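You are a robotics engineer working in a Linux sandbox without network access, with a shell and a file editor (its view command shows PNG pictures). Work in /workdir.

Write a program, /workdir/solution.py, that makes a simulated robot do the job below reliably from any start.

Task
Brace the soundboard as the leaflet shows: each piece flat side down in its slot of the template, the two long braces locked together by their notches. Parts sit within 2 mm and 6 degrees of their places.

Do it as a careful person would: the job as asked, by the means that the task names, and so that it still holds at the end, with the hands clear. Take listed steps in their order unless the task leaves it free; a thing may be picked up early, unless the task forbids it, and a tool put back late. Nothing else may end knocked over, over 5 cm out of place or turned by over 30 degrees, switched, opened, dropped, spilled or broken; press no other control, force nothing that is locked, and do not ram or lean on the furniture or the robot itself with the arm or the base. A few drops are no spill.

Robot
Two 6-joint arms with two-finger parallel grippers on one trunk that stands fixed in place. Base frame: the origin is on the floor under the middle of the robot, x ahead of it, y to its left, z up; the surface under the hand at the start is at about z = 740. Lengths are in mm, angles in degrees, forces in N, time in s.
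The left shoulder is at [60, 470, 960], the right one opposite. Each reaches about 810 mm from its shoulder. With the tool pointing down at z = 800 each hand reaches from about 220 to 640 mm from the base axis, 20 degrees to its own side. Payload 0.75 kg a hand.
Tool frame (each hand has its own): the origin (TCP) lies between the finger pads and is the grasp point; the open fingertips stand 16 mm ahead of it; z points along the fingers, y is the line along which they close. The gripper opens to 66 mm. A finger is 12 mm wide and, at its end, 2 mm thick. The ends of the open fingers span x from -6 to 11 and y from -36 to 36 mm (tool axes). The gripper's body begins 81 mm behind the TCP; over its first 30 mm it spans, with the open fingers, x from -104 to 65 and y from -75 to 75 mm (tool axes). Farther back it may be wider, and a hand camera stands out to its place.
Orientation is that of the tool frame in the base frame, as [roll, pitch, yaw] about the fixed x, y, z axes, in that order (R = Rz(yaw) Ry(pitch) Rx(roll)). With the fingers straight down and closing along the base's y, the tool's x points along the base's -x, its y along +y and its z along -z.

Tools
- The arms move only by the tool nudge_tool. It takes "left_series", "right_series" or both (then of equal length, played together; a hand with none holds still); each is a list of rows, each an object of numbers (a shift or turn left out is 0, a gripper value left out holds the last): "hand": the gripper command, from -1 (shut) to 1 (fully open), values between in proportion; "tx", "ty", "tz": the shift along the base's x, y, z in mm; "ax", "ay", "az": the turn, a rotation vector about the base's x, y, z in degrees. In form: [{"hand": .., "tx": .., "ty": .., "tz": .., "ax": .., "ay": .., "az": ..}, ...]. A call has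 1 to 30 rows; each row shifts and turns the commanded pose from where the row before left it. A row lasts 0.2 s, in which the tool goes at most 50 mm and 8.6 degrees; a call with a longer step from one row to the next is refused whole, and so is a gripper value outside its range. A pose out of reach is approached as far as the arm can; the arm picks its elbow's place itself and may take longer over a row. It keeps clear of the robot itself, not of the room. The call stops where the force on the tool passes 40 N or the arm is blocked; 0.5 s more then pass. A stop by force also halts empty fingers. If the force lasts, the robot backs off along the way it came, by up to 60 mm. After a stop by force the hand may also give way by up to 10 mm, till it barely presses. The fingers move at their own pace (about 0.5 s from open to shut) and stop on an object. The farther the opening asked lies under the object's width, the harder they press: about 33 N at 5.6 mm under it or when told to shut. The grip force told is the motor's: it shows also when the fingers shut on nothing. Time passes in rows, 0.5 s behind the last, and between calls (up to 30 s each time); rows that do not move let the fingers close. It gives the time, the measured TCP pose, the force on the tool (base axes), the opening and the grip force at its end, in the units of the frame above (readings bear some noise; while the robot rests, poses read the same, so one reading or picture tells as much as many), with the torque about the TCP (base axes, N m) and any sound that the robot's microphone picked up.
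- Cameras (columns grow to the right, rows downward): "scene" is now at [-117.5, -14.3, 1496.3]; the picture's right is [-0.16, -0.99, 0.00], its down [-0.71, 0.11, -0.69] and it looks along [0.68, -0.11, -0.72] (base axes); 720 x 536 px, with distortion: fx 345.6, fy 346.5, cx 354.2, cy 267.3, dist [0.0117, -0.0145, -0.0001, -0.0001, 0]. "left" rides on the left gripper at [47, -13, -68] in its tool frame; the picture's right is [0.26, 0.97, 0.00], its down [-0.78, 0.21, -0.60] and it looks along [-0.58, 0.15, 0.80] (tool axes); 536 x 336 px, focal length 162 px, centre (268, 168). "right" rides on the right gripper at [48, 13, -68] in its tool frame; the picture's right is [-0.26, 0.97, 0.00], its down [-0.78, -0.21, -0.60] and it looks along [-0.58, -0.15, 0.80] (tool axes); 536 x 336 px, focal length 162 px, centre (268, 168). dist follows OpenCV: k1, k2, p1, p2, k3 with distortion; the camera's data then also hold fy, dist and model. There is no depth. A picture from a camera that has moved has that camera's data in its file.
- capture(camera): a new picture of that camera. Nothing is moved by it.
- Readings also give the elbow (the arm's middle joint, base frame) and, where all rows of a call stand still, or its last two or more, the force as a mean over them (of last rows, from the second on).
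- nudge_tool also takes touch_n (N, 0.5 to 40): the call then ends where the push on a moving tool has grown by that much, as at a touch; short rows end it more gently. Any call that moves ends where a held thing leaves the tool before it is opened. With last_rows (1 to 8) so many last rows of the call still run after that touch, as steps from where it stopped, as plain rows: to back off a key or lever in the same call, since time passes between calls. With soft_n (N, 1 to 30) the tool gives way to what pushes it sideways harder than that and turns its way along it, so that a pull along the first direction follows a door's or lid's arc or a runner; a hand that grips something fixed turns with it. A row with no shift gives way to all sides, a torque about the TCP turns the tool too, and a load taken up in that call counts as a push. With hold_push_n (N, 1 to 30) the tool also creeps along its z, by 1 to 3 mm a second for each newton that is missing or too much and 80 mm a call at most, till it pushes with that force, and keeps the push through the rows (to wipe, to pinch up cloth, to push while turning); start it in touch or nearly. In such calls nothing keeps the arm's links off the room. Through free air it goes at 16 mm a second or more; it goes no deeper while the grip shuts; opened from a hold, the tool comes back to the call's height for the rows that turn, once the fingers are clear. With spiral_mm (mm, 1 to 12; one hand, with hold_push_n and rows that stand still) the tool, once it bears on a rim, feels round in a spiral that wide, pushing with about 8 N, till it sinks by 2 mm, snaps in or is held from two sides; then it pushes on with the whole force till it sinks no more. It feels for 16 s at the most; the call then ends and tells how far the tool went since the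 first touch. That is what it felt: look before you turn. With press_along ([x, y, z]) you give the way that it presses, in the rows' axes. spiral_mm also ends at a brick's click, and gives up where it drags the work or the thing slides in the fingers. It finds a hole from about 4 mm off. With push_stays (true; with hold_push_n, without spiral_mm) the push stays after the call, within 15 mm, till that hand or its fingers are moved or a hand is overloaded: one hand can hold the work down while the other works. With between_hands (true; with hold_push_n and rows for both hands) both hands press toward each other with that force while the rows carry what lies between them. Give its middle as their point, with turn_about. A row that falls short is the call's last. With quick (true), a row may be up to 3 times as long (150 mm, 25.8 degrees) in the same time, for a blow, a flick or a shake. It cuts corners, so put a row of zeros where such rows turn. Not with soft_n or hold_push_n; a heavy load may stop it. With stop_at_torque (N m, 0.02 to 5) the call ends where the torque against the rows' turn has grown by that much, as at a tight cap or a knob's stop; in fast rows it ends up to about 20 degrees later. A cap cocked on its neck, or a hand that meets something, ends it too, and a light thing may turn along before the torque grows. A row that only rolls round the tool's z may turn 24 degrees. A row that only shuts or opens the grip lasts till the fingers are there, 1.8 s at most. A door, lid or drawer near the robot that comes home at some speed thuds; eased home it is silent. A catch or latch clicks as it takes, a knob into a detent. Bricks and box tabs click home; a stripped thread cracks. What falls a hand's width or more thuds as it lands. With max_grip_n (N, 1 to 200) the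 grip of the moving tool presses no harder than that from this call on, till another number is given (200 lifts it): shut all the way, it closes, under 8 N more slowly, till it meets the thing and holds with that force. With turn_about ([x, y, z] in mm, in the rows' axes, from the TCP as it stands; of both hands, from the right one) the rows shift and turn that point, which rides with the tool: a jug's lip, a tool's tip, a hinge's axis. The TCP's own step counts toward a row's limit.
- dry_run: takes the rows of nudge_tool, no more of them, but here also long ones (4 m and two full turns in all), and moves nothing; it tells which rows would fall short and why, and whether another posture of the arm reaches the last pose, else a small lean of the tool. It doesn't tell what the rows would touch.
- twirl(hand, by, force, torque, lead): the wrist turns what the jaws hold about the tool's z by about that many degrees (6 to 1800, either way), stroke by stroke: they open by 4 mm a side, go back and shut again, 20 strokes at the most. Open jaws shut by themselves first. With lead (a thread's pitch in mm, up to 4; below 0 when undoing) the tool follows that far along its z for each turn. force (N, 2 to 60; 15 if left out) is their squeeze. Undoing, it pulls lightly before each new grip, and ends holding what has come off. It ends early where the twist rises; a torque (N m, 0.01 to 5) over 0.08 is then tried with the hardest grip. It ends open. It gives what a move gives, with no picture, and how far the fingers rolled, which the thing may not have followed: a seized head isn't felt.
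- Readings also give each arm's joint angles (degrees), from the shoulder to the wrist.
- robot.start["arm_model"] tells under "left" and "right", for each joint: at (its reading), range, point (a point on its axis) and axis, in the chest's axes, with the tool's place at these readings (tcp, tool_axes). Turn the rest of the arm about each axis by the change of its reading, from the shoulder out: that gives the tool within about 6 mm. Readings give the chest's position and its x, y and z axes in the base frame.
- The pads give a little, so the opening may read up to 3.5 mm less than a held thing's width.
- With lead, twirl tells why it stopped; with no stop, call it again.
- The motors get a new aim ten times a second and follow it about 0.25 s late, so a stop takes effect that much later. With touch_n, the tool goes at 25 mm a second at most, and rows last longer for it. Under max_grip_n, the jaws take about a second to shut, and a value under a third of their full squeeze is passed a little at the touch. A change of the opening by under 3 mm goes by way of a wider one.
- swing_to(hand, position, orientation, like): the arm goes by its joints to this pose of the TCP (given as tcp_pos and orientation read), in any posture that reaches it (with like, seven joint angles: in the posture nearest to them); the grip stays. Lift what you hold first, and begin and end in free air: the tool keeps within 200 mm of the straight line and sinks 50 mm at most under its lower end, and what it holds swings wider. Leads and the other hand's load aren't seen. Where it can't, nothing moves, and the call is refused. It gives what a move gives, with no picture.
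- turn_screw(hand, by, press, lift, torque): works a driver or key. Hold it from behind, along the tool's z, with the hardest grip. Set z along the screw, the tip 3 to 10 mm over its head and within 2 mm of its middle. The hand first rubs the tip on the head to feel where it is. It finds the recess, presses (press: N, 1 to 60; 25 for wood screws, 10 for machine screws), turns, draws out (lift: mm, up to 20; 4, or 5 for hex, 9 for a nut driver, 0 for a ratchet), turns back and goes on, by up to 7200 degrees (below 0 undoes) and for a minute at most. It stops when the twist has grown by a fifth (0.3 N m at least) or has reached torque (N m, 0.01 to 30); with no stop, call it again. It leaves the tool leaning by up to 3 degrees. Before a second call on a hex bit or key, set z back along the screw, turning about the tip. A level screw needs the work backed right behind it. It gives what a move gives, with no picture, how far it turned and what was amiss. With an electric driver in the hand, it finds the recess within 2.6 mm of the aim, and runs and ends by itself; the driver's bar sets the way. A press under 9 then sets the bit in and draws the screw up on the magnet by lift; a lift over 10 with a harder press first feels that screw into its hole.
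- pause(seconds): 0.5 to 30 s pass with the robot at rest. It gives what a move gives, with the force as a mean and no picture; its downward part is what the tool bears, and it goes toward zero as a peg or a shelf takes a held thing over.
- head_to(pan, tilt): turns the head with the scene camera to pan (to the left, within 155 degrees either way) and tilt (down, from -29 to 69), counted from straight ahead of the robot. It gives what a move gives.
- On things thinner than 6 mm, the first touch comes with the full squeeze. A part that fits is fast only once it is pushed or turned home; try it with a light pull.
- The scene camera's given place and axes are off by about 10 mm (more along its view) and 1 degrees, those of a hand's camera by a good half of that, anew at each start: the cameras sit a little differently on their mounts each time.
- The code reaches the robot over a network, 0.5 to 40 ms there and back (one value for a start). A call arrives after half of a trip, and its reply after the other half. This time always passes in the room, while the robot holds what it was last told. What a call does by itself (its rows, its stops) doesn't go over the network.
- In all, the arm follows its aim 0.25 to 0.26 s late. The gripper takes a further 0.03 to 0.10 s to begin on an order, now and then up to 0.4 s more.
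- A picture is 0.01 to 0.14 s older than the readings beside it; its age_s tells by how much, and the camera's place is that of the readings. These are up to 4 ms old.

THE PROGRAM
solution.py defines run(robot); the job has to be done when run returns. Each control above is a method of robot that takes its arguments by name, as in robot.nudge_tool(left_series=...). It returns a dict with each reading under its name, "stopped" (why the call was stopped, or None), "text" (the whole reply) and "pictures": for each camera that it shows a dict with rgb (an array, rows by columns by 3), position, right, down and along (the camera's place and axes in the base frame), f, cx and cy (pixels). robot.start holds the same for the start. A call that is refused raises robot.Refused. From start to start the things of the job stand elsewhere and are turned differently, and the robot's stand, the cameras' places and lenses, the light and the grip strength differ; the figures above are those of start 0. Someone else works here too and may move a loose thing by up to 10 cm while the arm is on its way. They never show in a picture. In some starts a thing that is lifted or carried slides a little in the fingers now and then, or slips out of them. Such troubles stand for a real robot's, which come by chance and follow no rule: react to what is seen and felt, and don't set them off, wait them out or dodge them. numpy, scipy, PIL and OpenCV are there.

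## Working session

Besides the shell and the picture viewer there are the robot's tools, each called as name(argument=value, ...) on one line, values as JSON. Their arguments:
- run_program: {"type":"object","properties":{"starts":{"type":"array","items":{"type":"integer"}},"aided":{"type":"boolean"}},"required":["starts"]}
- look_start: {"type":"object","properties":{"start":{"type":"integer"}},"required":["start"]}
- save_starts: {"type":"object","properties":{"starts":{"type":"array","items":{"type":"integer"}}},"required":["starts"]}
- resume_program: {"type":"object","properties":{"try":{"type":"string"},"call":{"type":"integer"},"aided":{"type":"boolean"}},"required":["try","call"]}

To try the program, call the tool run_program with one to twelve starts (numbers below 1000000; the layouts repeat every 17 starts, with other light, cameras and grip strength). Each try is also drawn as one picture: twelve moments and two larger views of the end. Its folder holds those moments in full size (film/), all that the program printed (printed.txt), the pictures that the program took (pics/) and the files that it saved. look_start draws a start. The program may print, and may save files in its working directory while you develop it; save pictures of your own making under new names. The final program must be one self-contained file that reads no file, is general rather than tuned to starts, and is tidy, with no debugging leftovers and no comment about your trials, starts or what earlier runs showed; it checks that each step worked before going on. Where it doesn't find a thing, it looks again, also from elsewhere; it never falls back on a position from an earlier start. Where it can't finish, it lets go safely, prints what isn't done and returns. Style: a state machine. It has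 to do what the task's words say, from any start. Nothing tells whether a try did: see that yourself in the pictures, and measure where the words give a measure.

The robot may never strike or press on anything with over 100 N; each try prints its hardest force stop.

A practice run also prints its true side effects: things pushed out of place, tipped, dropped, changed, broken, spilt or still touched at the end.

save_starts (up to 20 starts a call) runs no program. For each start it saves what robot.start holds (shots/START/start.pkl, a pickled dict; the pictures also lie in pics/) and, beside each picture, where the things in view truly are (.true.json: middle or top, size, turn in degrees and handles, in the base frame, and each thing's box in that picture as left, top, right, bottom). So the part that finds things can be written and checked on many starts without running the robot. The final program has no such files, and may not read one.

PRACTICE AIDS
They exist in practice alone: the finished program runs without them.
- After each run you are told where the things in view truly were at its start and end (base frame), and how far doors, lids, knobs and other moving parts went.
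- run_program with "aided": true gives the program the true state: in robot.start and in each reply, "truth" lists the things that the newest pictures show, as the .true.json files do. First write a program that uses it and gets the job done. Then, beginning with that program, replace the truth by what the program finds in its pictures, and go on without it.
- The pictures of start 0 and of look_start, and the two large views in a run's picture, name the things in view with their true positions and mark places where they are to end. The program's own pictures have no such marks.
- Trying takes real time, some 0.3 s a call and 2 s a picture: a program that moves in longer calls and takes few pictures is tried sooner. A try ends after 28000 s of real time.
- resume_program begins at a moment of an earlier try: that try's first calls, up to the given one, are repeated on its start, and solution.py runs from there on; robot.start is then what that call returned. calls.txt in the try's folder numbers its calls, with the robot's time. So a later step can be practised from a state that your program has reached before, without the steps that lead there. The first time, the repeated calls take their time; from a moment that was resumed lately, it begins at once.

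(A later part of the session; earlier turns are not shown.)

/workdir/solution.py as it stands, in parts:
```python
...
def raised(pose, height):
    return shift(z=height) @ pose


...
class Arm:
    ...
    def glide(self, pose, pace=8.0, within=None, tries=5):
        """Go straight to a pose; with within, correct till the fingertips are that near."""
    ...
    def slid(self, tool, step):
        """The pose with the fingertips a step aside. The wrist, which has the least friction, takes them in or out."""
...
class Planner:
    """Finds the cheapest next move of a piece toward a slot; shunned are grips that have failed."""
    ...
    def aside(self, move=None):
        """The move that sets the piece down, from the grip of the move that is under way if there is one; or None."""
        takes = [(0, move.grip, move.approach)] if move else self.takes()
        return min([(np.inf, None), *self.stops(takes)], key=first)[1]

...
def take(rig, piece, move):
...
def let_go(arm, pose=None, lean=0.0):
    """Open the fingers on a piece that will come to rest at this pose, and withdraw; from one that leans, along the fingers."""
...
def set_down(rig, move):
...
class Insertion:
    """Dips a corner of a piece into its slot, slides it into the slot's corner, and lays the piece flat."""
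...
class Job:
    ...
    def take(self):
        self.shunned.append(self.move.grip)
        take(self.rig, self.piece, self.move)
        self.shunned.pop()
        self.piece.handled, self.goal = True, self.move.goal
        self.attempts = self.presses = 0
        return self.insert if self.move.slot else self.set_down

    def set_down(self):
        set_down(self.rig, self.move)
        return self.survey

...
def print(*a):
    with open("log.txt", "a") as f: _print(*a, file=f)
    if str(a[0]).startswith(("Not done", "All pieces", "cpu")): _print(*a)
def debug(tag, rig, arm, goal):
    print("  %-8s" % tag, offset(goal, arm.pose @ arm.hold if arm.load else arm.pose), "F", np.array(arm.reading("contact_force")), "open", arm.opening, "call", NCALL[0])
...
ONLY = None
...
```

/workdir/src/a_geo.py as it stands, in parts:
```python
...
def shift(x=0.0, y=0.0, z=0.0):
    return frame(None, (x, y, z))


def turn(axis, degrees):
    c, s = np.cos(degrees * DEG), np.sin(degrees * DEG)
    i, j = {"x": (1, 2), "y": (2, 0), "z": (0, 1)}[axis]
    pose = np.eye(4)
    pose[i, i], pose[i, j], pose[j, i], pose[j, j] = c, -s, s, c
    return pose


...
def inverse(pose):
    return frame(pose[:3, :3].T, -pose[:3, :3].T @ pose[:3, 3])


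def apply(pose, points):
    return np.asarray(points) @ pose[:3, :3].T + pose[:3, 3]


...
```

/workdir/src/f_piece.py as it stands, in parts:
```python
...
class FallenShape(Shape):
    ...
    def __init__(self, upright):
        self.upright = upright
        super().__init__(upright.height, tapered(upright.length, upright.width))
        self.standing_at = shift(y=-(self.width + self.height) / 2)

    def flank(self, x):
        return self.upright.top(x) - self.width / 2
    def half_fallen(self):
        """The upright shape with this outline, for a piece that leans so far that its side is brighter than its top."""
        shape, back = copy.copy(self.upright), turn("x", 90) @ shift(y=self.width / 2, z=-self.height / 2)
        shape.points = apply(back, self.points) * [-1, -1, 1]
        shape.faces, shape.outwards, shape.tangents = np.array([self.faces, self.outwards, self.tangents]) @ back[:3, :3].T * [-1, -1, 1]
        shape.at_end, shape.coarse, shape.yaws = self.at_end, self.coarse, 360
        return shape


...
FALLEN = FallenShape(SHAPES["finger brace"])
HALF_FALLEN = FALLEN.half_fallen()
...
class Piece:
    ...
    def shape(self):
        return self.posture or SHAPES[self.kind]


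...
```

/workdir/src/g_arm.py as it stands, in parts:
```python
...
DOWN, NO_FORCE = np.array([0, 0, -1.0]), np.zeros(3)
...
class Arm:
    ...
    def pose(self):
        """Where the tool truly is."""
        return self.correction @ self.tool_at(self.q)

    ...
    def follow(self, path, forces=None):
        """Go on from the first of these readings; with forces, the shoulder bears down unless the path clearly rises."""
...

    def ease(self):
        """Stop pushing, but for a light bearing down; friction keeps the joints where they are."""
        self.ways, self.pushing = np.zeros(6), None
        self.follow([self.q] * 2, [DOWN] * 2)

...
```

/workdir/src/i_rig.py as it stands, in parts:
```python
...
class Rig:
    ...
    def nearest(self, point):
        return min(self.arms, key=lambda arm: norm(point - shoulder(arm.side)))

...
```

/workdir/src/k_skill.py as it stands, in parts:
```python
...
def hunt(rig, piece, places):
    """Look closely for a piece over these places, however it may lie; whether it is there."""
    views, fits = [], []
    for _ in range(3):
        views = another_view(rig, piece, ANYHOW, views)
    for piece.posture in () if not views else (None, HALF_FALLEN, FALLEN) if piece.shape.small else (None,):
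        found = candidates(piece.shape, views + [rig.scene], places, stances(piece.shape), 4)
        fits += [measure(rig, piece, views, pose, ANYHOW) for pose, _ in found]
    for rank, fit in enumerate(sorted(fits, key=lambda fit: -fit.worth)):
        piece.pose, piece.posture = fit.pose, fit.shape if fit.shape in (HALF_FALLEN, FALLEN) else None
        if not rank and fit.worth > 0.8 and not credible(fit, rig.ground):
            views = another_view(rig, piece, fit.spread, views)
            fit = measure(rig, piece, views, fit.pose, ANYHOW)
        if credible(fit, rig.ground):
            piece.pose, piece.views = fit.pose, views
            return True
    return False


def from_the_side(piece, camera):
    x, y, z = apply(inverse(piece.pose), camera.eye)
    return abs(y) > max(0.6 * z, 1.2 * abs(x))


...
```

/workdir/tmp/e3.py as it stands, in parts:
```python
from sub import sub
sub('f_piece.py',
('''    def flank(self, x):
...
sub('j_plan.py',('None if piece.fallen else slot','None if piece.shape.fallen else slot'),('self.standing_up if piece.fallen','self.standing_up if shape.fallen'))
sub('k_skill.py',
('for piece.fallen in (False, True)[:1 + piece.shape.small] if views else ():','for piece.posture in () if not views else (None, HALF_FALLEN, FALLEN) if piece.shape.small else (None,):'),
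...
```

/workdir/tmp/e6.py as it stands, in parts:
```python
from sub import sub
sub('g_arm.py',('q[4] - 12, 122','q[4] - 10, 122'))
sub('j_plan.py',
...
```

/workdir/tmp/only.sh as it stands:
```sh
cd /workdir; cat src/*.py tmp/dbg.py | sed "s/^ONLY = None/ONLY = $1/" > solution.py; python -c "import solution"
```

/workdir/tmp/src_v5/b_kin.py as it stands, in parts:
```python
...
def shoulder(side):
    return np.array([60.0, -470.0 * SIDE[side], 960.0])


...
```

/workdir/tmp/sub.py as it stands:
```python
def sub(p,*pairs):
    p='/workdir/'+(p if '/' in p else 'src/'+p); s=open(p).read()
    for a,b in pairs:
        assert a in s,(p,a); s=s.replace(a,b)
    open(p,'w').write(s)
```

View /workdir/start0/pics/000_scene.png

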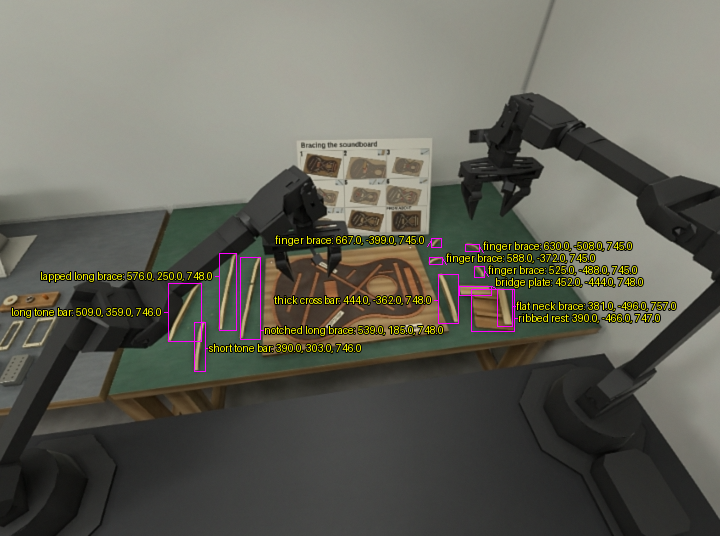

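```bash
cd /workdir; cat src/h_bench.py; cat tmp/t40.py; cat tmp/sub.py; cat tmp/lg.sh
```

```text
# ----------------------------------------------------------------------------
# The bench: what stands on it, and how high
# ----------------------------------------------------------------------------

REST_HEIGHT = 14.0
TALL = 1200.0
LEAFLET_SLOPE = 1.8


class Ground:
    """A map of heights about the template. What no view shows as bare bench counts as a low thing."""

    CELL = 2.0

    def __init__(self, template, scene, first_scene):
        x, y = template.pose[:2, 3]
        self.area = (x - 400, x + 440, y - 800, y + 800)
        self.xs, self.ys = lattice(self.area, self.CELL)
        local = apply(inverse(template.pose), self.points(0))
        self.bare = self.within(local, (-550, 550, -150, 150), 0) & (abs(local[..., 0]) > 290)
        self.bare, seen = self.shows_bench(scene)
        self.board = self.within(local, BOARD_BOX, 1)
        wide = ndimage.binary_opening(self.bare, iterations=4)
        near, left, right = self.xs[wide].min(), self.ys[wide].max(), self.ys[wide].min()
        self.bench = (self.xs > near) & (self.ys < left) & (self.ys > right)
        self.fixed = np.where(self.board, BOARD_Z, BENCH_Z)
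        self.fixed[self.painted(apply(template.pose, outline(90)[0]))] = FLOOR_Z + SLOT_DEPTH
        self.slots = np.any([self.painted(apply(template.slot(name), np.array(
            [[-1, -1, 0], [1, -1, 0], [1, 1, 0], [-1, 1, 0]]) * [length / 2, width / 2, 0]))
            for name, (*_, length, width) in SLOTS.items()], 0)
        self.slots |= np.hypot(local[..., 0] - SOUND_HOLE[0], local[..., 1]) < SOUND_HOLE[1] + 2
        self.floor = self.fixed - SLOT_DEPTH * self.slots
        pixels = scene.project(self.points(self.fixed))
        change = np.log(blurred(scene.raw, 0.8) + 20) - np.log(blurred(first_scene.raw, 0.8) + 20)
        change = abs(sample(change - np.median(change, (0, 1)), pixels)).max(-1)
        self.changed = self.board & (change > 0.1) & scene.sees(pixels)
        things = self.bench & seen & ~self.bare & ~self.within(local, BOARD_BOX, 12)
        bulky = ndimage.binary_dilation(ndimage.binary_opening(things, np.ones((21, 21))), iterations=2) & things
        labels = ndimage.label(bulky)[0]
        self.upright = bulky & np.isin(labels, labels[-30:])
        for label in np.unique(labels[self.upright]):
            self.fixed = np.maximum(self.fixed, self.leaning(labels == label))
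        self.fixed[self.ys < right - 25] = TALL
        self.fixed[self.ys > left + 60] = BENCH_Z + 120

    def leaning(self, hidden):
        """The heights of a thing that hides these cells and leans back from its foot, as the leaflet does."""
        columns = np.flatnonzero(hidden.any(0))
        middle = columns[len(columns) // 5:len(columns) - len(columns) // 5]
        slant, foot = np.polyfit(self.ys[0, middle], self.xs[hidden.argmax(0)[middle], 0], 1)
        behind, aside = self.xs - slant * self.ys - foot, self.ys + slant * self.xs
        ends = aside[hidden & (behind < 25)]
        over = (behind > -4) & (aside > ends.min() - 4) & (aside < ends.max() + 4)
        return np.where(over, np.minimum(BENCH_Z + 20 + LEAFLET_SLOPE * behind, TALL), BENCH_Z)

    def points(self, z):
        return np.dstack([self.xs, self.ys, 0 * self.xs + z])

    @staticmethod
    def within(points, area, margin):
        x, y = points[..., 0], points[..., 1]
        return (x > area[0] - margin) & (x < area[1] + margin) & (y > area[2] - margin) & (y < area[3] + margin)

    def shows_bench(self, view):
        """Which cells have the colour of those that are taken for bare, and which cells show at all."""
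        pixels = view.project(self.points(BENCH_Z + 1))
        seen, rgb = view.sees(pixels), sample(blurred(view.raw, 0.8), pixels)
        warmth = (rgb[..., 0] + 1) / (rgb[..., 1] + 1)
        known = warmth[seen & self.bare]
        return seen & (warmth < (1.16 * np.percentile(known, 30) if len(known) > 200 else 0)), seen

    def carve(self, view):
        self.bare |= self.shows_bench(view)[0] & (np.hypot(self.xs - view.eye[0], self.ys - view.eye[1]) < 250)

    def cells(self, points):
        cells = np.round((points[..., :2] - [self.area[0], self.area[2]]) / self.CELL).astype(int)
        return tuple(np.clip(cells[..., axis], 0, self.xs.shape[axis] - 1) for axis in (0, 1))

    def painted(self, corners):
        mask = np.zeros(self.xs.shape, np.uint8)
        cv2.fillPoly(mask, [np.int32(np.stack(self.cells(corners)[::-1], -1))], 1)
        return mask > 0

    def cluttered(self):
        return self.bench & ~self.bare & ~self.board & ~ndimage.binary_dilation(self.upright, iterations=3)

    def about(self, point, radius):
        """Places round a point, at the height of what is under it."""
        places = self.points(self.fixed[self.cells(point)])[::2, ::2].reshape(-1, 3)
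        return places[np.linalg.norm(places[:, :2] - point[:2], axis=1) < radius]

    def places(self):
        """Where the middle of a loose piece may be."""
        cells = ndimage.binary_dilation(self.cluttered() | self.changed, iterations=2)
        return self.points(self.fixed)[cells & self.bench & (self.fixed < BENCH_Z + 20)]


class Relief:
    """The heights of what is known, and of what may be there, with these pieces standing about."""

    def __init__(self, ground, pieces):
        self.ground, self.known = ground, ground.fixed.copy()
        for piece in pieces:
            points = apply(piece.pose, piece.shape.skin)
            np.maximum.at(self.known, ground.cells(points), points[:, 2])
        self.likely = np.maximum(self.known, BENCH_Z + REST_HEIGHT * ground.cluttered())
        self.near = ndimage.maximum_filter(self.likely, 11)

    def over(self, heights, points):
        """How far each point is above these heights."""
        return points[:, 2] - heights[self.ground.cells(points)]


def stances(shape):
    """How a piece may lie, the likeliest ways first: a thin one also on the rest, a small one also awry in a slot."""
    if shape.small:
        rolls = {FALLEN: (-20, 0, 20), HALF_FALLEN: (40, 50, 60)}.get(shape, (0, -22, 22, -45, 45))
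        return [shift(z=-1.0 * bool(roll)) @ turn("x", roll) for roll in rolls]
    if shape is not SHAPES["bridge plate"]:
        return [np.eye(4), shift(z=REST_HEIGHT)][:1 + shape.thin]
    return ([shift(z=z) for z in (0, 6, REST_HEIGHT)] + [shift(z=10) @ turn("y", tilt) for tilt in (-14, 14)]
            + [shift(z=abs(tilt) / 4) @ turn("x", tilt) for tilt in (-45, -22, 22, 45)])


def survey(scene, kinds, places):
    """The pieces of these kinds that show in the scene. Long ones go first, and leave their places to no other."""
    found = []
    for kind in sorted(set(kinds), key=lambda kind: (kind == "bridge plate", -SHAPES[kind].length, kind)):
        shape, wanted = SHAPES[kind], kinds.count(kind)
        for pose, merit in candidates(shape, [scene], places, stances(shape)[:1 + shape.thin], wanted + 2) if len(places) else []:
            if wanted and merit > 0.45 and (abs(apply(inverse(pose), places)[:, :2]) < 4).all(1).any():
                found.append(Piece(kind, pose))
                places = beside(found[-1], places)
                wanted -= 1
    return found


def beside(piece, places):
    return places[(abs(apply(inverse(piece.pose), places)[:, :2]) > piece.shape.high[:2] + 7).any(1)]


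def heaps(places):
    """The places in clusters of a hand's size at most, the largest first."""
    places = places[(np.round(places[:, :2] / Ground.CELL) % 2 == 0).all(1)]
    while len(places):
        tree = cKDTree(places)
        crowds = tree.query_ball_point(places, 20, return_length=True)
        if crowds.max() < 15:
            return
        middle = places[np.argmax(crowds * tree.query_ball_point(places, 80, return_length=True))]
        near = np.linalg.norm(places - middle, axis=1) < 110
        yield places[near]
        places = places[~near]


from off import *
ims=[]
for a in sys.argv[1:]:
    run,n=a.split(':'); run='020_start'+run; n=int(n)
    rig,piece,e=rebuild(run,n,-1)
    rig.pieces.remove(piece)
    views=[mkview(d) for d in e['views']]
    places=rig.ground.about(e['expected'][:3,3],40)
    fits=[];t=time.time()
    for piece.posture in (None,HALF_FALLEN,FALLEN):
        found=candidates(piece.shape,views+[rig.scene],places,stances(piece.shape),4)
        fits+=[measure(rig,piece,views,p,ANYHOW) for p,_ in found]
    fits.sort(key=lambda f:-f.worth); print(a,'%.0fs'%(time.time()-t))
    for f in fits[:3]+[g for g in fits if g.shape is not fits[0].shape][:1]: print('  ',{FALLEN:'F',HALF_FALLEN:'H'}.get(f.shape,'U'),'worth %.2f share %.2f'%(f.worth,f.share),f.pose[:3,3],'yaw %.0f roll %.0f'%(yaw_of(f.pose),roll_of(f.pose)),credible(f,rig.ground),'merit %.2f'%f.shape.merit(f.views,f.pose[None])[0])
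    f=fits[0]
    for v in f.views[:3]:
        k,w,h=4,52,32;px=v.project(apply(f.pose,f.shape.points)); c=np.clip(np.median(px,0),[w,h],v.size-[w,h]).astype(int); o=c-[w,h]
        im=cv2.resize(np.uint8(v.raw[o[1]:o[1]+2*h,o[0]:o[0]+2*w,::-1]),None,fx=k,fy=k,interpolation=cv2.INTER_CUBIC)
        for p in (px-o)*k: cv2.circle(im,(int(p[0]),int(p[1])),1,(255,0,0),-1)
        ims.append(im)
    piece.posture=f.shape
    piece.pose=f.pose; rig.pieces.append(piece); t=time.time()
    c,m=Planner(rig,piece,'far lower finger brace').best(); print('   plan %.1f %.0fs'%(c,time.time()-t),m and (type(m.grip).__name__,m.grip.arm.side,m.grip.heading,m.grip.pitch,m.slot,m.goal[:3,3],round(yaw_of(m.goal)),m.lean))
    if m and not m.slot and not m.lean:
        piece.pose=m.goal; c,m=Planner(rig,piece,'far lower finger brace').best(); print('   then %.1f'%c,m and (type(m.grip).__name__,m.grip.arm.side,m.grip.heading,m.grip.pitch,m.slot,m.goal[:3,3],m.lean))
mont(ims,'v.png',cols=3)
def sub(p,*pairs):
    p='/workdir/'+(p if '/' in p else 'src/'+p); s=open(p).read()
    for a,b in pairs:
        assert a in s,(p,a); s=s.replace(a,b)
    open(p,'w').write(s)
grep -E "^(TAKE|PRESS|Setback|STOP|SOUND|Not done|All |NOTE|CRASH)|^  (${2:-XXX})" /workdir/runs/$1/log.txt | sed -E 's/ t [0-9.]+ cpu.*//; s/ askew \[0. 0. 0.\]//; s/  +/ /g' | cut -c1-${3:-170} | uniq -c | sed -E 's/^ +1 //'
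```

```bash
cd /workdir/tmp; cat > e1.py <<'E'
from sub import sub
sub('f_piece.py',
('''        self.standing_at = shift(y=-(self.width + self.height) / 2)
''','''        self.standing_at = shift(y=-(self.width + self.height) / 2)
        self.as_upright = turn("x", 90) @ shift(y=self.width / 2, z=-self.height / 2)
'''),
('''        shape, back = copy.copy(self.upright), turn("x", 90) @ shift(y=self.width / 2, z=-self.height / 2)
        shape.points = apply(back, self.points) * [-1, -1, 1]
        shape.faces, shape.outwards, shape.tangents = np.array([self.faces, self.outwards, self.tangents]) @ back[:3, :3].T * [-1, -1, 1]
        shape.at_end, shape.coarse, shape.yaws = self.at_end, self.coarse, 360
''','''        shape = copy.copy(self.upright)
        shape.points, shape.at_end, shape.coarse = apply(self.as_upright, self.points), self.at_end, self.coarse
        shape.faces, shape.outwards, shape.tangents = np.array([self.faces, self.outwards, self.tangents]) @ self.as_upright[:3, :3].T
'''))
sub('h_bench.py',
('''        rolls = {FALLEN: (-20, 0, 20), HALF_FALLEN: (40, 50, 60)}.get(shape, (0, -22, 22, -45, 45))
''','''        rolls = (0, -20, 20, 40) if shape.fallen else (0, -22, 22, -45, 45)
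'''))
sub('k_skill.py',
('''(None, HALF_FALLEN, FALLEN) if piece.shape.small''','''(None, FALLEN) if piece.shape.small'''),
('''fit.shape if fit.shape in (HALF_FALLEN, FALLEN) else None''','''fit.shape if fit.shape.fallen else None'''),
('''            piece.pose, piece.views = fit.pose, views
            return True
    return False


def from_the_side''','''            piece.pose, piece.views = fit.pose, views
            upright, toward = fit.pose @ inverse(FALLEN.as_upright), shoulder(rig.nearest(fit.pose[:3, 3]).side) - fit.pose[:3, 3]
            if piece.posture and upright[2, 2] > 0.35 and upright[:2, 2] @ toward[:2] > 0:
                piece.pose, piece.posture = upright, HALF_FALLEN
            return True
    return False


def from_the_side'''))
sub('g_arm.py',
('''    def ease(self):
        """Stop pushing, but for a light bearing down; friction keeps the joints where they are."""
        self.ways, self.pushing = np.zeros(6), None
        self.follow([self.q] * 2, [DOWN] * 2)''','''    def ease(self, force=DOWN):
        """Stop pushing, but for a light force; friction keeps the joints where they are."""
        self.ways, self.pushing = np.zeros(6), None
        self.follow([self.q] * 2, [force] * 2)'''))
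E
python e1.py; sed -i 's/(None,HALF_FALLEN,FALLEN)/(None,FALLEN)/' t40.py; python t40.py 122:52 121:64 123:55 2>&1 | cut -c1-170
```

```text
122:52 4s
   F worth 0.99 share 1.00 [ 568.72 -116.67  757.79] yaw 136 roll -2 True merit 0.94
   F worth 0.98 share 1.00 [ 568.75 -116.65  757.78] yaw 136 roll -2 True merit 0.94
   U worth 0.48 share 0.51 [ 573.39 -111.61  760.26] yaw 138 roll -57 False merit 0.66
   U worth 0.48 share 0.51 [ 573.39 -111.61  760.26] yaw 138 roll -57 False merit 0.66
   plan 7.5 1s ('Grip', 'right', 180, 20, None, array([454.33,  -4.17, 757.8 ]), -179, 0)
   then 1.9 ('TurningGrip', 'right', 270, 41, None, array([333.34,  -5.29, 740.  ]), 76)
121:64 4s
   F worth 0.99 share 1.00 [ 553.37 -123.25  757.81] yaw 136 roll -3 True merit 0.94
   F worth 0.99 share 1.00 [ 553.36 -123.26  757.81] yaw 136 roll -2 True merit 0.94
   F worth 0.98 share 1.00 [ 553.4  -123.22  757.8 ] yaw 136 roll -3 True merit 0.94
   U worth 0.92 share 0.92 [555.43 -74.57 756.66] yaw 43 roll 18 False merit 0.52
   plan 7.5 0s ('Grip', 'right', 0, 10, None, array([448.95,  -9.13, 757.8 ]), 0, 0)
   then 1.8 ('TurningGrip', 'left', 90, -36, None, array([327.82, -48.73, 740.  ]), 76)
123:55 4s
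   F worth 0.75 share 0.78 [ 556.31 -108.51  754.51] yaw 135 roll -16 True merit 0.87
   F worth 0.75 share 0.78 [ 556.24 -108.53  754.51] yaw 135 roll -15 True merit 0.87
   U worth 0.65 share 0.69 [ 558.33 -106.17  758.32] yaw 135 roll -58 False merit 0.36
   U worth 0.65 share 0.69 [ 558.33 -106.17  758.32] yaw 135 roll -58 False merit 0.36
   plan inf 0s None
```

```bash
cd /workdir; bash tmp/lg.sh 020_start133 "hover|landed|slid|flat|seen|opened|touch|drawn|CHECK" 200 | grep -A28 "far lower" | head -60
```

```text
TAKE finger brace [ 639.5 -319.3 740.2] yaw -7 tilt 0 right along 0 heading 0 pitch 10 open 20 -> far lower finger brace lean 29.0 call 335
 hover [-2.76 1.77 8.99 28.98 3.97 0.88] F [10.1 6.8 -3.5] open 5.8 call 350
 landed [-1.98 2.21 4.78 29.36 3.79 0.65] F [-0.3 -0.9 8.7] open 5.8 call 351
 slid 6.0 [-2.03 0.32 4.34 28.79 4.08 0.9 ] F [10.4 8.9 8.8] open 5.9 call 356
 slid 6.0 [ 1.13 0.94 4.15 28.86 3.64 1.33] F [-2.6 7.2 7.1] open 5.9 call 361
 flat [ 2.01 1.04 3.36 29.1 -0.36 -0.16] F [ 3.6 3.7 11.1] open 5.8 call 362
 seen [ 1.72 1.19 3.4 28.98 -1.35 -0.4 ] F [ 3.6 3.7 11.1] open 5.8 call 364
 slid 7.5 [ 1.35 1.16 3.5 29.06 0.02 0.03] F [-3.4 -1.6 5.1] open 5.8 call 370
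 opened [ 1.8 0.62 4.44 29.16 0.01 0.03] F [ 3.9 6.3 10.1] open 11.0 call 371
 CHECK finger brace side 1.0 [-0.96 -0.9 -0.46 -0.4 ] blur 0.60 share 1.00 2 [ 0.95 0.63 -0.68 -0.49 -0.65 -0.08]
TAKE finger brace [ 606.6 -360.8 740.1] yaw 32 tilt 0 right along 0 heading 0 pitch 10 open 20 -> near lower finger brace lean 0.0 call 382
 hover [ -2.55 -1.48 7.94 -13.53 4.04 -0.43] F [-8. -9.9 1.1] open 6.2 call 397
 landed [ -2.62 -1.32 2.75 -13.51 3.77 -0.61] F [-6.4 -7.1 6.7] open 6.2 call 398
 slid 6.0 [ -3.01 -0.26 1.83 -13.59 3.81 -0.82] F [ 2.6 -8.6 7.4] open 6.3 call 403
 slid 3.5 [ 0.42 0.02 1.64 -13.5 2.97 -0.64] F [-2.3 -6.3 7. ] open 6.2 call 406
 flat [ 0.01 0.32 -0.65 -0.04 -0.13 -0.14] F [ 1.8 2.3 11.4] open 6.2 call 407
 seen [ 0.94 0.48 -0.39 -0.22 0.09 -0.12] F [ 1.8 2.3 11.4] open 6.2 call 409
 opened [ 1.27 1.34 -0.28 -0.03 0.19 -0.08] F [-1.4 -0.6 -0.3] open 11.9 call 411
 CHECK finger brace side 0.7 [-0.3 -0.26 0.17 0.21] blur 1.06 share 1.00 2 [ 0.72 0.17 -0.04 -0.37 0.61 -0.18]
 CHECK finger brace side 0.9 [-0.2 -0.13 -0.11 -0.03] blur 0.33 share 1.00 3 [ 0.9 0.11 -0.12 -0.58 -0.12 -0.06]
TAKE finger brace [ 700.2 -355.9 740. ] yaw 18 tilt 0 right along 0 heading 0 pitch 20 open 20 -> far upper finger brace lean -13.5 call 424
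 hover [ -3.03 -1.43 8.18 -13.44 3.94 -0.49] F [ 4.1 1.3 -0.2] open 5.8 call 439
 landed [ -2.87 -1.37 0.69 -13.55 3.85 -0.37] F [-3.4 -2.4 4.3] open 5.8 call 440
 slid 7.5 [ -3.68 -0.61 0.89 -13.33 4.28 -0.74] F [ 8.7 -0.7 4.7] open 5.9 call 446
 slid 11.0 [ -1.29 -1.25 0.42 -13.56 3.81 -1.19] F [ 8.3 -11.1 5. ] open 5.9 call 454
 flat [ -0.19 -1.22 -0.77 -13.73 -0.23 -0.11] F [11.7 4.6 5.8] open 5.9 call 455
 seen [ 1.38 -0.47 0.35 -14.02 -0.66 -0.36] F [11.7 4.6 5.8] open 5.9 call 457
 slid 6.0 [ -0.3 -0.77 0.05 -13.57 0.05 -0.48] F [ 0.7 -2.8 2.3] open 5.9 call 462
 opened [ -0.37 1.58 -0.35 -13.2 0.16 -0.34] F [6.6 0.6 7.3] open 11.9 call 463
```

```bash
cd /workdir/tmp; cat > exp7.py <<'E'

TRIAL = [0]; TOPPLED = [False]; RNG = [None]
def tip_back(self):
    arm = self.arm
    if TRIAL[0] == 3 and not TOPPLED[0]:
        TOPPLED[0] = True; far = RNG[0].choice([6, 8, 11])
        print("NOTE topple", far)
        arm.ease(); let_go(arm, self.goal)
        arm.glide(raised(arm.slid(arm.pose, far * self.across), 2), pace=2)
        arm.glide(arm.pose @ shift(z=-12), pace=2)
        return
    push = RNG[0].choice([0, 1.5, 3])
    print("NOTE push", push, "lean", self.lean)
    arm.ease(DOWN + push * self.across)
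    debug("eased", self.rig, arm, self.goal)
    let_go(arm, self.goal)
    arm.glide(arm.pose @ shift(z=-12), pace=2)
Insertion.tip_back = tip_back
_check = Job.check
def check(self):
    nxt = _check(self)
    if self.piece and self.piece.slot:
        TRIAL[0] += 1
        print("NOTE trial done", TRIAL[0])
        if TRIAL[0] >= 4: return self.finish
        self.piece.slot = None
        move = Planner(self.rig, self.piece, ONLY[0]).aside()
        self.move = move
        take(self.rig, self.piece, move); set_down(self.rig, move)
        self.piece.slot = "used"
        return self.survey
    return nxt
Job.check = check
def choose(self):
    far = [p for p in self.rig.pieces if p.pose[0, 3] > 740 and p.kind == "finger brace" and not p.slot]
    if far: self.piece = far[0]; return self.examine
    return _choose(self)
Job.choose = choose
_run = run
def run(robot):
    RNG[0] = np.random.default_rng(int(robot.start["pictures"]["scene"]["rgb"].sum()))
    _run(robot)
Job.review = Job.survey
MOST_EFFORT = 10
E
cd ..; bash tmp/only.sh '["far lower finger brace"]'; cat tmp/exp7.py >> solution.py; python -c "import solution"
```

```text
(no output)
```

run_program(starts=[14,15,31,32,48,49,65,66,2,119,121,123])

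```text
start 14: the program ran to its end; ended at 476 s after 183 calls; force stops 0; side effects: none; picture: runs/021_start14/film.png
truly, at the start (base frame, mm): notched long brace middle [549.0, 242.0, 748.0], turned 4.0 degrees; lapped long brace middle [549.0, 280.0, 748.0], turned -1.0 degrees; thick cross bar middle [469.0, -321.0, 748.0], turned 1.0 degrees; long tone bar middle [538.0, 335.0, 746.0], turned 2.0 degrees; short tone bar middle [548.0, 454.0, 746.0], turned 38.0 degrees; finger brace middle [699.0, -312.0, 745.0], turned 45.0 degrees; finger brace middle [617.0, -340.0, 745.0], turned -8.0 degrees; finger brace middle [677.0, -377.0, 745.0], turned -163.0 degrees; finger brace middle [584.0, -381.0, 745.0], turned 31.0 degrees; bridge plate middle [518.0, -369.0, 753.0], turned 93.0 degrees; flat neck brace middle [471.0, -438.0, 757.0], turned 1.0 degrees; ribbed rest middle [471.0, -407.0, 747.0], turned -89.0 degrees
truly, at the end (base frame, mm): notched long brace middle [549.0, 242.0, 748.0], turned 4.0 degrees; lapped long brace middle [549.0, 280.0, 748.0], turned -1.0 degrees; thick cross bar middle [469.0, -321.0, 748.0], turned 1.0 degrees; long tone bar middle [538.0, 335.0, 746.0], turned 2.0 degrees; short tone bar middle [548.0, 454.0, 746.0], turned 38.0 degrees; finger brace middle [699.0, -312.0, 745.0], turned 45.0 degrees; finger brace middle [610.0, -53.0, 761.0], turned -45.0 degrees; finger brace middle [677.0, -377.0, 745.0], turned -163.0 degrees; finger brace middle [584.0, -381.0, 745.0], turned 31.0 degrees; bridge plate middle [518.0, -369.0, 753.0], turned 93.0 degrees; flat neck brace middle [471.0, -438.0, 757.0], turned 1.0 degrees; ribbed rest middle [471.0, -407.0, 747.0], turned -89.0 degrees
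Not done: far lower finger brace
cpu 72 wall 537

start 15: the program ran to its end; ended at 503 s after 220 calls; force stops 0; side effects: none; picture: runs/021_start15/film.png
truly, at the start (base frame, mm): notched long brace middle [603.0, 242.0, 748.0], turned -2.0 degrees; lapped long brace middle [506.0, 292.0, 748.0], turned 1.0 degrees; thick cross bar middle [465.0, -311.0, 748.0], turned 0.0 degrees; long tone bar middle [597.0, 320.0, 746.0], turned -2.0 degrees; short tone bar middle [545.0, 468.0, 746.0], turned 165.0 degrees; finger brace middle [685.0, -379.0, 745.0], turned -107.0 degrees; finger brace middle [622.0, -425.0, 745.0], turned -73.0 degrees; finger brace middle [607.0, -502.0, 745.0], turned 13.0 degrees; bridge plate middle [563.0, -363.0, 742.0], turned 104.0 degrees; flat neck brace middle [482.0, -427.0, 757.0], turned 8.0 degrees; ribbed rest middle [478.0, -397.0, 747.0], turned -82.0 degrees
truly, at the end (base frame, mm): notched long brace middle [603.0, 242.0, 748.0], turned -2.0 degrees; lapped long brace middle [506.0, 292.0, 748.0], turned 1.0 degrees; thick cross bar middle [465.0, -311.0, 748.0], turned 0.0 degrees; long tone bar middle [597.0, 320.0, 746.0], turned -2.0 degrees; short tone bar middle [545.0, 468.0, 746.0], turned 165.0 degrees; finger brace middle [685.0, -379.0, 745.0], turned -107.0 degrees; finger brace middle [679.0, -331.0, 745.0], turned -2.0 degrees; finger brace middle [610.0, -53.0, 761.0], turned -46.0 degrees; finger brace middle [607.0, -502.0, 745.0], turned 13.0 degrees; bridge plate middle [563.0, -363.0, 742.0], turned 104.0 degrees; flat neck brace middle [482.0, -427.0, 757.0], turned 8.0 degrees; ribbed rest middle [478.0, -397.0, 747.0], turned -82.0 degrees
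Not done: far lower finger brace
cpu 60 wall 561

start 31: the program ran to its end; ended at 475 s after 194 calls; force stops 0; side effects: none; picture: runs/021_start31/film.png
truly, at the start (base frame, mm): notched long brace middle [549.0, 242.0, 748.0], turned 4.0 degrees; lapped long brace middle [549.0, 280.0, 748.0], turned -1.0 degrees; thick cross bar middle [469.0, -321.0, 748.0], turned 1.0 degrees; long tone bar middle [538.0, 335.0, 746.0], turned 2.0 degrees; short tone bar middle [548.0, 454.0, 746.0], turned 38.0 degrees; finger brace middle [699.0, -312.0, 745.0], turned 45.0 degrees; finger brace middle [617.0, -340.0, 745.0], turned -8.0 degrees; finger brace middle [677.0, -377.0, 745.0], turned -163.0 degrees; finger brace middle [584.0, -381.0, 745.0], turned 31.0 degrees; bridge plate middle [518.0, -369.0, 753.0], turned 93.0 degrees; flat neck brace middle [471.0, -438.0, 757.0], turned 1.0 degrees; ribbed rest middle [471.0, -407.0, 747.0], turned -89.0 degrees
truly, at the end (base frame, mm): notched long brace middle [549.0, 242.0, 748.0], turned 4.0 degrees; lapped long brace middle [549.0, 280.0, 748.0], turned -1.0 degrees; thick cross bar middle [469.0, -321.0, 748.0], turned 1.0 degrees; long tone bar middle [538.0, 335.0, 746.0], turned 2.0 degrees; short tone bar middle [548.0, 454.0, 746.0], turned 38.0 degrees; finger brace middle [699.0, -312.0, 745.0], turned 45.0 degrees; finger brace middle [611.0, -53.0, 761.0], turned -45.0 degrees; finger brace middle [677.0, -377.0, 745.0], turned -163.0 degrees; finger brace middle [584.0, -381.0, 745.0], turned 31.0 degrees; bridge plate middle [518.0, -369.0, 753.0], turned 93.0 degrees; flat neck brace middle [471.0, -438.0, 757.0], turned 1.0 degrees; ribbed rest middle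 [471.0, -407.0, 747.0], turned -89.0 degrees
Not done: far lower finger brace
cpu 74 wall 557

start 32: the program ran to its end; ended at 1134 s after 558 calls; force stops 1, the hardest at 40 N; side effects: none; picture: runs/021_start32/film.png
truly, at the start (base frame, mm): notched long brace middle [603.0, 242.0, 748.0], turned -2.0 degrees; lapped long brace middle [506.0, 292.0, 748.0], turned 1.0 degrees; thick cross bar middle [465.0, -311.0, 748.0], turned 0.0 degrees; long tone bar middle [597.0, 320.0, 746.0], turned -2.0 degrees; short tone bar middle [545.0, 468.0, 746.0], turned 165.0 degrees; finger brace middle [685.0, -379.0, 745.0], turned -107.0 degrees; finger brace middle [679.0, -331.0, 745.0], turned -2.0 degrees; finger brace middle [622.0, -425.0, 745.0], turned -73.0 degrees; finger brace middle [607.0, -502.0, 745.0], turned 13.0 degrees; bridge plate middle [563.0, -363.0, 742.0], turned 104.0 degrees; flat neck brace middle [482.0, -427.0, 757.0], turned 8.0 degrees; ribbed rest middle [478.0, -397.0, 747.0], turned -82.0 degrees
truly, at the end (base frame, mm): notched long brace middle [603.0, 242.0, 748.0], turned -2.0 degrees; lapped long brace middle [506.0, 292.0, 748.0], turned 1.0 degrees; thick cross bar middle [465.0, -311.0, 748.0], turned 0.0 degrees; long tone bar middle [597.0, 320.0, 746.0], turned -2.0 degrees; short tone bar middle [545.0, 468.0, 746.0], turned 165.0 degrees; finger brace middle [361.0, 52.0, 745.0], turned 90.0 degrees; finger brace middle [610.0, -53.0, 761.0], turned -45.0 degrees; finger brace middle [624.0, -39.0, 761.0], turned -31.0 degrees; finger brace middle [362.0, -104.0, 745.0], turned -90.0 degrees; bridge plate middle [563.0, -363.0, 742.0], turned 104.0 degrees; flat neck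 brace middle [482.0, -427.0, 757.0], turned 8.0 degrees; ribbed rest middle [478.0, -397.0, 747.0], turned -82.0 degrees
Not done: far lower finger brace
cpu 78 wall 1136

start 48: the program ran to its end; ended at 437 s after 176 calls; force stops 0; side effects: none; picture: runs/021_start48/film.png
truly, at the start (base frame, mm): notched long brace middle [549.0, 243.0, 748.0], turned 4.0 degrees; lapped long brace middle [549.0, 280.0, 748.0], turned -1.0 degrees; thick cross bar middle [469.0, -321.0, 748.0], turned 1.0 degrees; long tone bar middle [538.0, 336.0, 746.0], turned 2.0 degrees; short tone bar middle [548.0, 454.0, 746.0], turned 38.0 degrees; finger brace middle [699.0, -312.0, 745.0], turned 45.0 degrees; finger brace middle [617.0, -340.0, 745.0], turned -8.0 degrees; finger brace middle [677.0, -377.0, 745.0], turned -163.0 degrees; finger brace middle [584.0, -380.0, 745.0], turned 31.0 degrees; bridge plate middle [518.0, -369.0, 753.0], turned 93.0 degrees; flat neck brace middle [471.0, -438.0, 757.0], turned 1.0 degrees; ribbed rest middle [471.0, -407.0, 747.0], turned -89.0 degrees
truly, at the end (base frame, mm): notched long brace middle [549.0, 243.0, 748.0], turned 4.0 degrees; lapped long brace middle [549.0, 280.0, 748.0], turned -1.0 degrees; thick cross bar middle [469.0, -321.0, 748.0], turned 1.0 degrees; long tone bar middle [538.0, 336.0, 746.0], turned 2.0 degrees; short tone bar middle [548.0, 454.0, 746.0], turned 38.0 degrees; finger brace middle [699.0, -312.0, 745.0], turned 45.0 degrees; finger brace middle [610.0, -53.0, 760.0], turned -45.0 degrees; finger brace middle [677.0, -377.0, 745.0], turned -163.0 degrees; finger brace middle [584.0, -380.0, 745.0], turned 31.0 degrees; bridge plate middle [518.0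, -369.0, 753.0], turned 93.0 degrees; flat neck brace middle [471.0, -438.0, 757.0], turned 1.0 degrees; ribbed rest middle [471.0, -407.0, 747.0], turned -89.0 degrees
Not done: far lower finger brace
cpu 66 wall 520

start 49: the program ran to its end; ended at 419 s after 173 calls; force stops 0; side effects: none; picture: runs/021_start49/film.png
truly, at the start (base frame, mm): notched long brace middle [603.0, 242.0, 748.0], turned -2.0 degrees; lapped long brace middle [506.0, 292.0, 748.0], turned 1.0 degrees; thick cross bar middle [465.0, -311.0, 748.0], turned 0.0 degrees; long tone bar middle [597.0, 320.0, 746.0], turned -2.0 degrees; short tone bar middle [545.0, 468.0, 746.0], turned 165.0 degrees; finger brace middle [685.0, -379.0, 745.0], turned -107.0 degrees; finger brace middle [679.0, -331.0, 745.0], turned -2.0 degrees; finger brace middle [622.0, -425.0, 745.0], turned -73.0 degrees; finger brace middle [607.0, -502.0, 745.0], turned 13.0 degrees; bridge plate middle [563.0, -363.0, 742.0], turned 104.0 degrees; flat neck brace middle [482.0, -427.0, 757.0], turned 8.0 degrees; ribbed rest middle [478.0, -397.0, 747.0], turned -82.0 degrees
truly, at the end (base frame, mm): notched long brace middle [603.0, 242.0, 748.0], turned -2.0 degrees; lapped long brace middle [506.0, 292.0, 748.0], turned 1.0 degrees; thick cross bar middle [465.0, -311.0, 748.0], turned 0.0 degrees; long tone bar middle [597.0, 320.0, 746.0], turned -2.0 degrees; short tone bar middle [545.0, 468.0, 746.0], turned 165.0 degrees; finger brace middle [685.0, -379.0, 745.0], turned -107.0 degrees; finger brace middle [679.0, -331.0, 745.0], turned -2.0 degrees; finger brace middle [610.0, -53.0, 761.0], turned -45.0 degrees; finger brace middle [607.0, -502.0,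 745.0], turned 13.0 degrees; bridge plate middle [563.0, -363.0, 742.0], turned 104.0 degrees; flat neck brace middle [482.0, -427.0, 757.0], turned 8.0 degrees; ribbed rest middle [478.0, -397.0, 747.0], turned -82.0 degrees
Not done: far lower finger brace
cpu 52 wall 492

start 65: the program ran to its end; ended at 436 s after 171 calls; force stops 1, the hardest at 40 N; side effects: none; picture: runs/021_start65/film.png
truly, at the start (base frame, mm): notched long brace middle [549.0, 242.0, 748.0], turned 4.0 degrees; lapped long brace middle [549.0, 280.0, 748.0], turned -1.0 degrees; thick cross bar middle [469.0, -321.0, 748.0], turned 1.0 degrees; long tone bar middle [538.0, 335.0, 746.0], turned 2.0 degrees; short tone bar middle [548.0, 454.0, 746.0], turned 38.0 degrees; finger brace middle [699.0, -312.0, 745.0], turned 45.0 degrees; finger brace middle [617.0, -340.0, 745.0], turned -8.0 degrees; finger brace middle [677.0, -377.0, 745.0], turned -163.0 degrees; finger brace middle [584.0, -381.0, 745.0], turned 31.0 degrees; bridge plate middle [518.0, -369.0, 753.0], turned 93.0 degrees; flat neck brace middle [471.0, -438.0, 757.0], turned 1.0 degrees; ribbed rest middle [471.0, -407.0, 747.0], turned -89.0 degrees
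truly, at the end (base frame, mm): notched long brace middle [549.0, 242.0, 748.0], turned 4.0 degrees; lapped long brace middle [549.0, 280.0, 748.0], turned -1.0 degrees; thick cross bar middle [469.0, -321.0, 748.0], turned 1.0 degrees; long tone bar middle [538.0, 335.0, 746.0], turned 2.0 degrees; short tone bar middle [548.0, 454.0, 746.0], turned 38.0 degrees; finger brace middle [699.0, -312.0, 745.0], turned 45.0 degrees; finger brace middle [610.0, -54.0, 760.0], turned 135.0 degrees; finger brace middle [677.0, -377.0, 745.0], turned -163.0 degrees; finger brace middle [584.0, -381.0, 745.0], turned 31.0 degrees; bridge plate middle [518.0, -369.0, 753.0], turned 93.0 degrees; flat neck brace middle [471.0, -438.0, 757.0], turned 1.0 degrees; ribbed rest middle [471.0, -407.0, 747.0], turned -89.0 degrees
Not done: far lower finger brace
cpu 57 wall 489

start 66: the program ran to its end; ended at 571 s after 250 calls; force stops 0; side effects: none; picture: runs/021_start66/film.png
truly, at the start (base frame, mm): notched long brace middle [603.0, 242.0, 748.0], turned -2.0 degrees; lapped long brace middle [506.0, 292.0, 748.0], turned 1.0 degrees; thick cross bar middle [465.0, -311.0, 748.0], turned 0.0 degrees; long tone bar middle [597.0, 320.0, 746.0], turned -2.0 degrees; short tone bar middle [545.0, 468.0, 746.0], turned 165.0 degrees; finger brace middle [685.0, -379.0, 745.0], turned -107.0 degrees; finger brace middle [679.0, -331.0, 745.0], turned -2.0 degrees; finger brace middle [622.0, -425.0, 745.0], turned -73.0 degrees; finger brace middle [607.0, -502.0, 745.0], turned 13.0 degrees; bridge plate middle [563.0, -363.0, 742.0], turned 104.0 degrees; flat neck brace middle [482.0, -427.0, 757.0], turned 8.0 degrees; ribbed rest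 middle [478.0, -397.0, 747.0], turned -82.0 degrees
truly, at the end (base frame, mm): notched long brace middle [603.0, 242.0, 748.0], turned -2.0 degrees; lapped long brace middle [506.0, 292.0, 748.0], turned 1.0 degrees; thick cross bar middle [465.0, -311.0, 748.0], turned 0.0 degrees; long tone bar middle [597.0, 320.0, 746.0], turned -2.0 degrees; short tone bar middle [545.0, 468.0, 746.0], turned 165.0 degrees; finger brace middle [685.0, -379.0, 745.0], turned -107.0 degrees; finger brace middle [611.0, -53.0, 761.0], turned -45.0 degrees; finger brace middle [361.0, -26.0, 745.0], turned 90.0 degrees; finger brace middle [607.0, -502.0, 745.0], turned 13.0 degrees; bridge plate middle [563.0, -363.0, 742.0], turned 104.0 degrees; flat neck brace middle [482.0, -427.0, 757.0], turned 8.0 degrees; ribbed rest middle [478.0, -397.0, 747.0], turned -82.0 degrees
Not done: far lower finger brace
cpu 63 wall 640

start 2: the program ran to its end; ended at 702 s after 315 calls; force stops 0; side effects: none; picture: runs/021_start2/film.png
truly, at the start (base frame, mm): notched long brace middle [490.0, 172.0, 748.0], turned 2.0 degrees; lapped long brace middle [486.0, 221.0, 748.0], turned 5.0 degrees; thick cross bar middle [420.0, -615.0, 748.0], turned 164.0 degrees; long tone bar middle [495.0, 273.0, 746.0], turned 2.0 degrees; short tone bar middle [419.0, 396.0, 746.0], turned 91.0 degrees; finger brace middle [509.0, -369.0, 745.0], turned -10.0 degrees; finger brace middle [519.0, -423.0, 745.0], turned -106.0 degrees; finger brace middle [771.0, -408.0, 745.0], turned -67.0 degrees; finger brace middle [629.0, -470.0, 745.0], turned 146.0 degrees; bridge plate middle [438.0, -409.0, 748.0], turned -81.0 degrees; flat neck brace middle [412.0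, -504.0, 757.0], turned 24.0 degrees; ribbed rest middle [399.0, -476.0, 747.0], turned -66.0 degrees
truly, at the end (base frame, mm): notched long brace middle [490.0, 172.0, 748.0], turned 2.0 degrees; lapped long brace middle [486.0, 221.0, 748.0], turned 5.0 degrees; thick cross bar middle [420.0, -615.0, 748.0], turned 164.0 degrees; long tone bar middle [495.0, 273.0, 746.0], turned 2.0 degrees; short tone bar middle [419.0, 396.0, 746.0], turned 91.0 degrees; finger brace middle [310.0, 43.0, 745.0], turned 90.0 degrees; finger brace middle [312.0, -35.0, 745.0], turned 90.0 degrees; finger brace middle [777.0, -409.0, 745.0], turned -76.0 degrees; finger brace middle [410.0, -75.0, 763.0], turned -45.0 degrees; bridge plate middle [438.0, -409.0, 748.0], turned -81.0 degrees; flat neck brace middle [412.0, -504.0, 757.0], turned 24.0 degrees; ribbed rest middle [399.0, -476.0, 747.0], turned -66.0 degrees; silver pickup middle [378.0, 718.0, 751.0], turned -90.0 degrees; wide pickup ring middle [490.0, 718.0, 743.0], turned -90.0 degrees
Not done: far lower finger brace
cpu 73 wall 741

start 119: the program ran to its end; ended at 970 s after 459 calls; force stops 0; side effects: none; picture: runs/021_start119/film.png
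truly, at the start (base frame, mm): notched long brace middle [539.0, 185.0, 748.0], turned -7.0 degrees; lapped long brace middle [576.0, 250.0, 748.0], turned 177.0 degrees; thick cross bar middle [444.0, -362.0, 748.0], turned -4.0 degrees; long tone bar middle [509.0, 359.0, 746.0], turned -13.0 degrees; short tone bar middle [390.0, 303.0, 746.0], turned 2.0 degrees; finger brace middle [667.0, -399.0, 745.0], turned 130.0 degrees; finger brace middle [588.0, -372.0, 745.0], turned -75.0 degrees; finger brace middle [525.0, -488.0, 745.0], turned -170.0 degrees; finger brace middle [630.0, -508.0, 745.0], turned 44.0 degrees; bridge plate middle [452.0, -444.0, 748.0], turned -99.0 degrees; flat neck brace middle [381.0, -496.0, 757.0], turned -16.0 degrees; ribbed rest middle [390.0, -466.0, 747.0], turned -106.0 degrees
truly, at the end (base frame, mm): notched long brace middle [539.0, 185.0, 748.0], turned -7.0 degrees; lapped long brace middle [576.0, 250.0, 748.0], turned 177.0 degrees; thick cross bar middle [444.0, -362.0, 748.0], turned -4.0 degrees; long tone bar middle [509.0, 359.0, 746.0], turned -13.0 degrees; short tone bar middle [390.0, 303.0, 746.0], turned 2.0 degrees; finger brace middle [411.0, -76.0, 763.0], turned -45.0 degrees; finger brace middle [441.0, -155.0, 763.0], turned -135.0 degrees; finger brace middle [309.0, 5.0, 745.0], turned 90.0 degrees; finger brace middle [560.0, -104.0, 760.0], turned -45.0 degrees; bridge plate middle [452.0, -444.0, 748.0], turned -99.0 degrees; flat neck brace middle [381.0, -496.0, 757.0], turned -16.0 degrees; ribbed rest middle [390.0, -466.0, 747.0], turned -106.0 degrees; silver pickup middle [378.0, 718.0, 751.0], turned -90.0 degrees
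All pieces are in their slots.
cpu 64 wall 960

start 121: the program ran to its end; ended at 706 s after 297 calls; force stops 0; side effects: none; picture: runs/021_start121/film.png
truly, at the start (base frame, mm): notched long brace middle [490.0, 172.0, 748.0], turned 2.0 degrees; lapped long brace middle [486.0, 222.0, 748.0], turned 5.0 degrees; thick cross bar middle [420.0, -615.0, 748.0], turned 164.0 degrees; long tone bar middle [495.0, 273.0, 746.0], turned 2.0 degrees; short tone bar middle [418.0, 397.0, 746.0], turned 91.0 degrees; finger brace middle [509.0, -368.0, 745.0], turned -10.0 degrees; finger brace middle [519.0, -423.0, 745.0], turned -106.0 degrees; finger brace middle [772.0, -408.0, 745.0], turned -67.0 degrees; bridge plate middle [438.0, -409.0, 748.0], turned -81.0 degrees; flat neck brace middle [412.0, -504.0, 757.0], turned 24.0 degrees; ribbed rest middle [399.0, -476.0, 747.0], turned -66.0 degrees
truly, at the end (base frame, mm): notched long brace middle [490.0, 172.0, 748.0], turned 2.0 degrees; lapped long brace middle [486.0, 222.0, 748.0], turned 5.0 degrees; thick cross bar middle [420.0, -615.0, 748.0], turned 164.0 degrees; long tone bar middle [495.0, 273.0, 746.0], turned 2.0 degrees; short tone bar middle [418.0, 397.0, 746.0], turned 91.0 degrees; finger brace middle [311.0, 44.0, 745.0], turned 90.0 degrees; finger brace middle [311.0, -34.0, 745.0], turned 90.0 degrees; finger brace middle [772.0, -408.0, 745.0], turned -67.0 degrees; finger brace middle [412.0, -75.0, 763.0], turned -45.0 degrees; bridge plate middle [438.0, -409.0, 748.0], turned -81.0 degrees; flat neck brace middle [412.0, -504.0, 757.0], turned 24.0 degrees; ribbed rest middle [399.0, -476.0, 747.0], turned -66.0 degrees; silver pickup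 middle [378.0, 718.0, 751.0], turned -90.0 degrees; slim white pickup middle [378.0, 790.0, 751.0], turned -90.0 degrees
Not done: far lower finger brace
cpu 80 wall 749

start 123: the program ran to its end; ended at 709 s after 338 calls; force stops 0; side effects: none; picture: runs/021_start123/film.png
truly, at the start (base frame, mm): notched long brace middle [504.0, 181.0, 748.0], turned -5.0 degrees; lapped long brace middle [514.0, 234.0, 748.0], turned 1.0 degrees; thick cross bar middle [449.0, -372.0, 748.0], turned 6.0 degrees; long tone bar middle [628.0, 369.0, 746.0], turned 136.0 degrees; short tone bar middle [391.0, 385.0, 746.0], turned -146.0 degrees; finger brace middle [692.0, -364.0, 745.0], turned -109.0 degrees; finger brace middle [610.0, -357.0, 745.0], turned 12.0 degrees; finger brace middle [575.0, -411.0, 745.0], turned 140.0 degrees; finger brace middle [657.0, -503.0, 745.0], turned 92.0 degrees; bridge plate middle [568.0, -465.0, 742.0], turned -23.0 degrees; flat neck brace middle [388.0, -491.0, 757.0], turned -7.0 degrees; ribbed rest middle [391.0, -460.0, 747.0], turned -97.0 degrees
truly, at the end (base frame, mm): notched long brace middle [504.0, 181.0, 748.0], turned -5.0 degrees; lapped long brace middle [514.0, 234.0, 748.0], turned 1.0 degrees; thick cross bar middle [449.0, -372.0, 748.0], turned 6.0 degrees; long tone bar middle [628.0, 369.0, 746.0], turned 136.0 degrees; short tone bar middle [391.0, 385.0, 746.0], turned -146.0 degrees; finger brace middle [560.0, -104.0, 760.0], turned -45.0 degrees; finger brace middle [311.0, -35.0, 745.0], turned -90.0 degrees; finger brace middle [411.0, -75.0, 763.0], turned -45.0 degrees; finger brace middle [312.0, 45.0, 745.0], turned -90.0 degrees; bridge plate middle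 [568.0, -465.0, 742.0], turned -23.0 degrees; flat neck brace middle [388.0, -491.0, 757.0], turned -7.0 degrees; ribbed rest middle [391.0, -460.0, 747.0], turned -97.0 degrees; silver pickup middle [378.0, 718.0, 751.0], turned -90.0 degrees; wide pickup ring middle [490.0, 718.0, 743.0], turned -90.0 degrees
All pieces are in their slots.
cpu 53 wall 759
```

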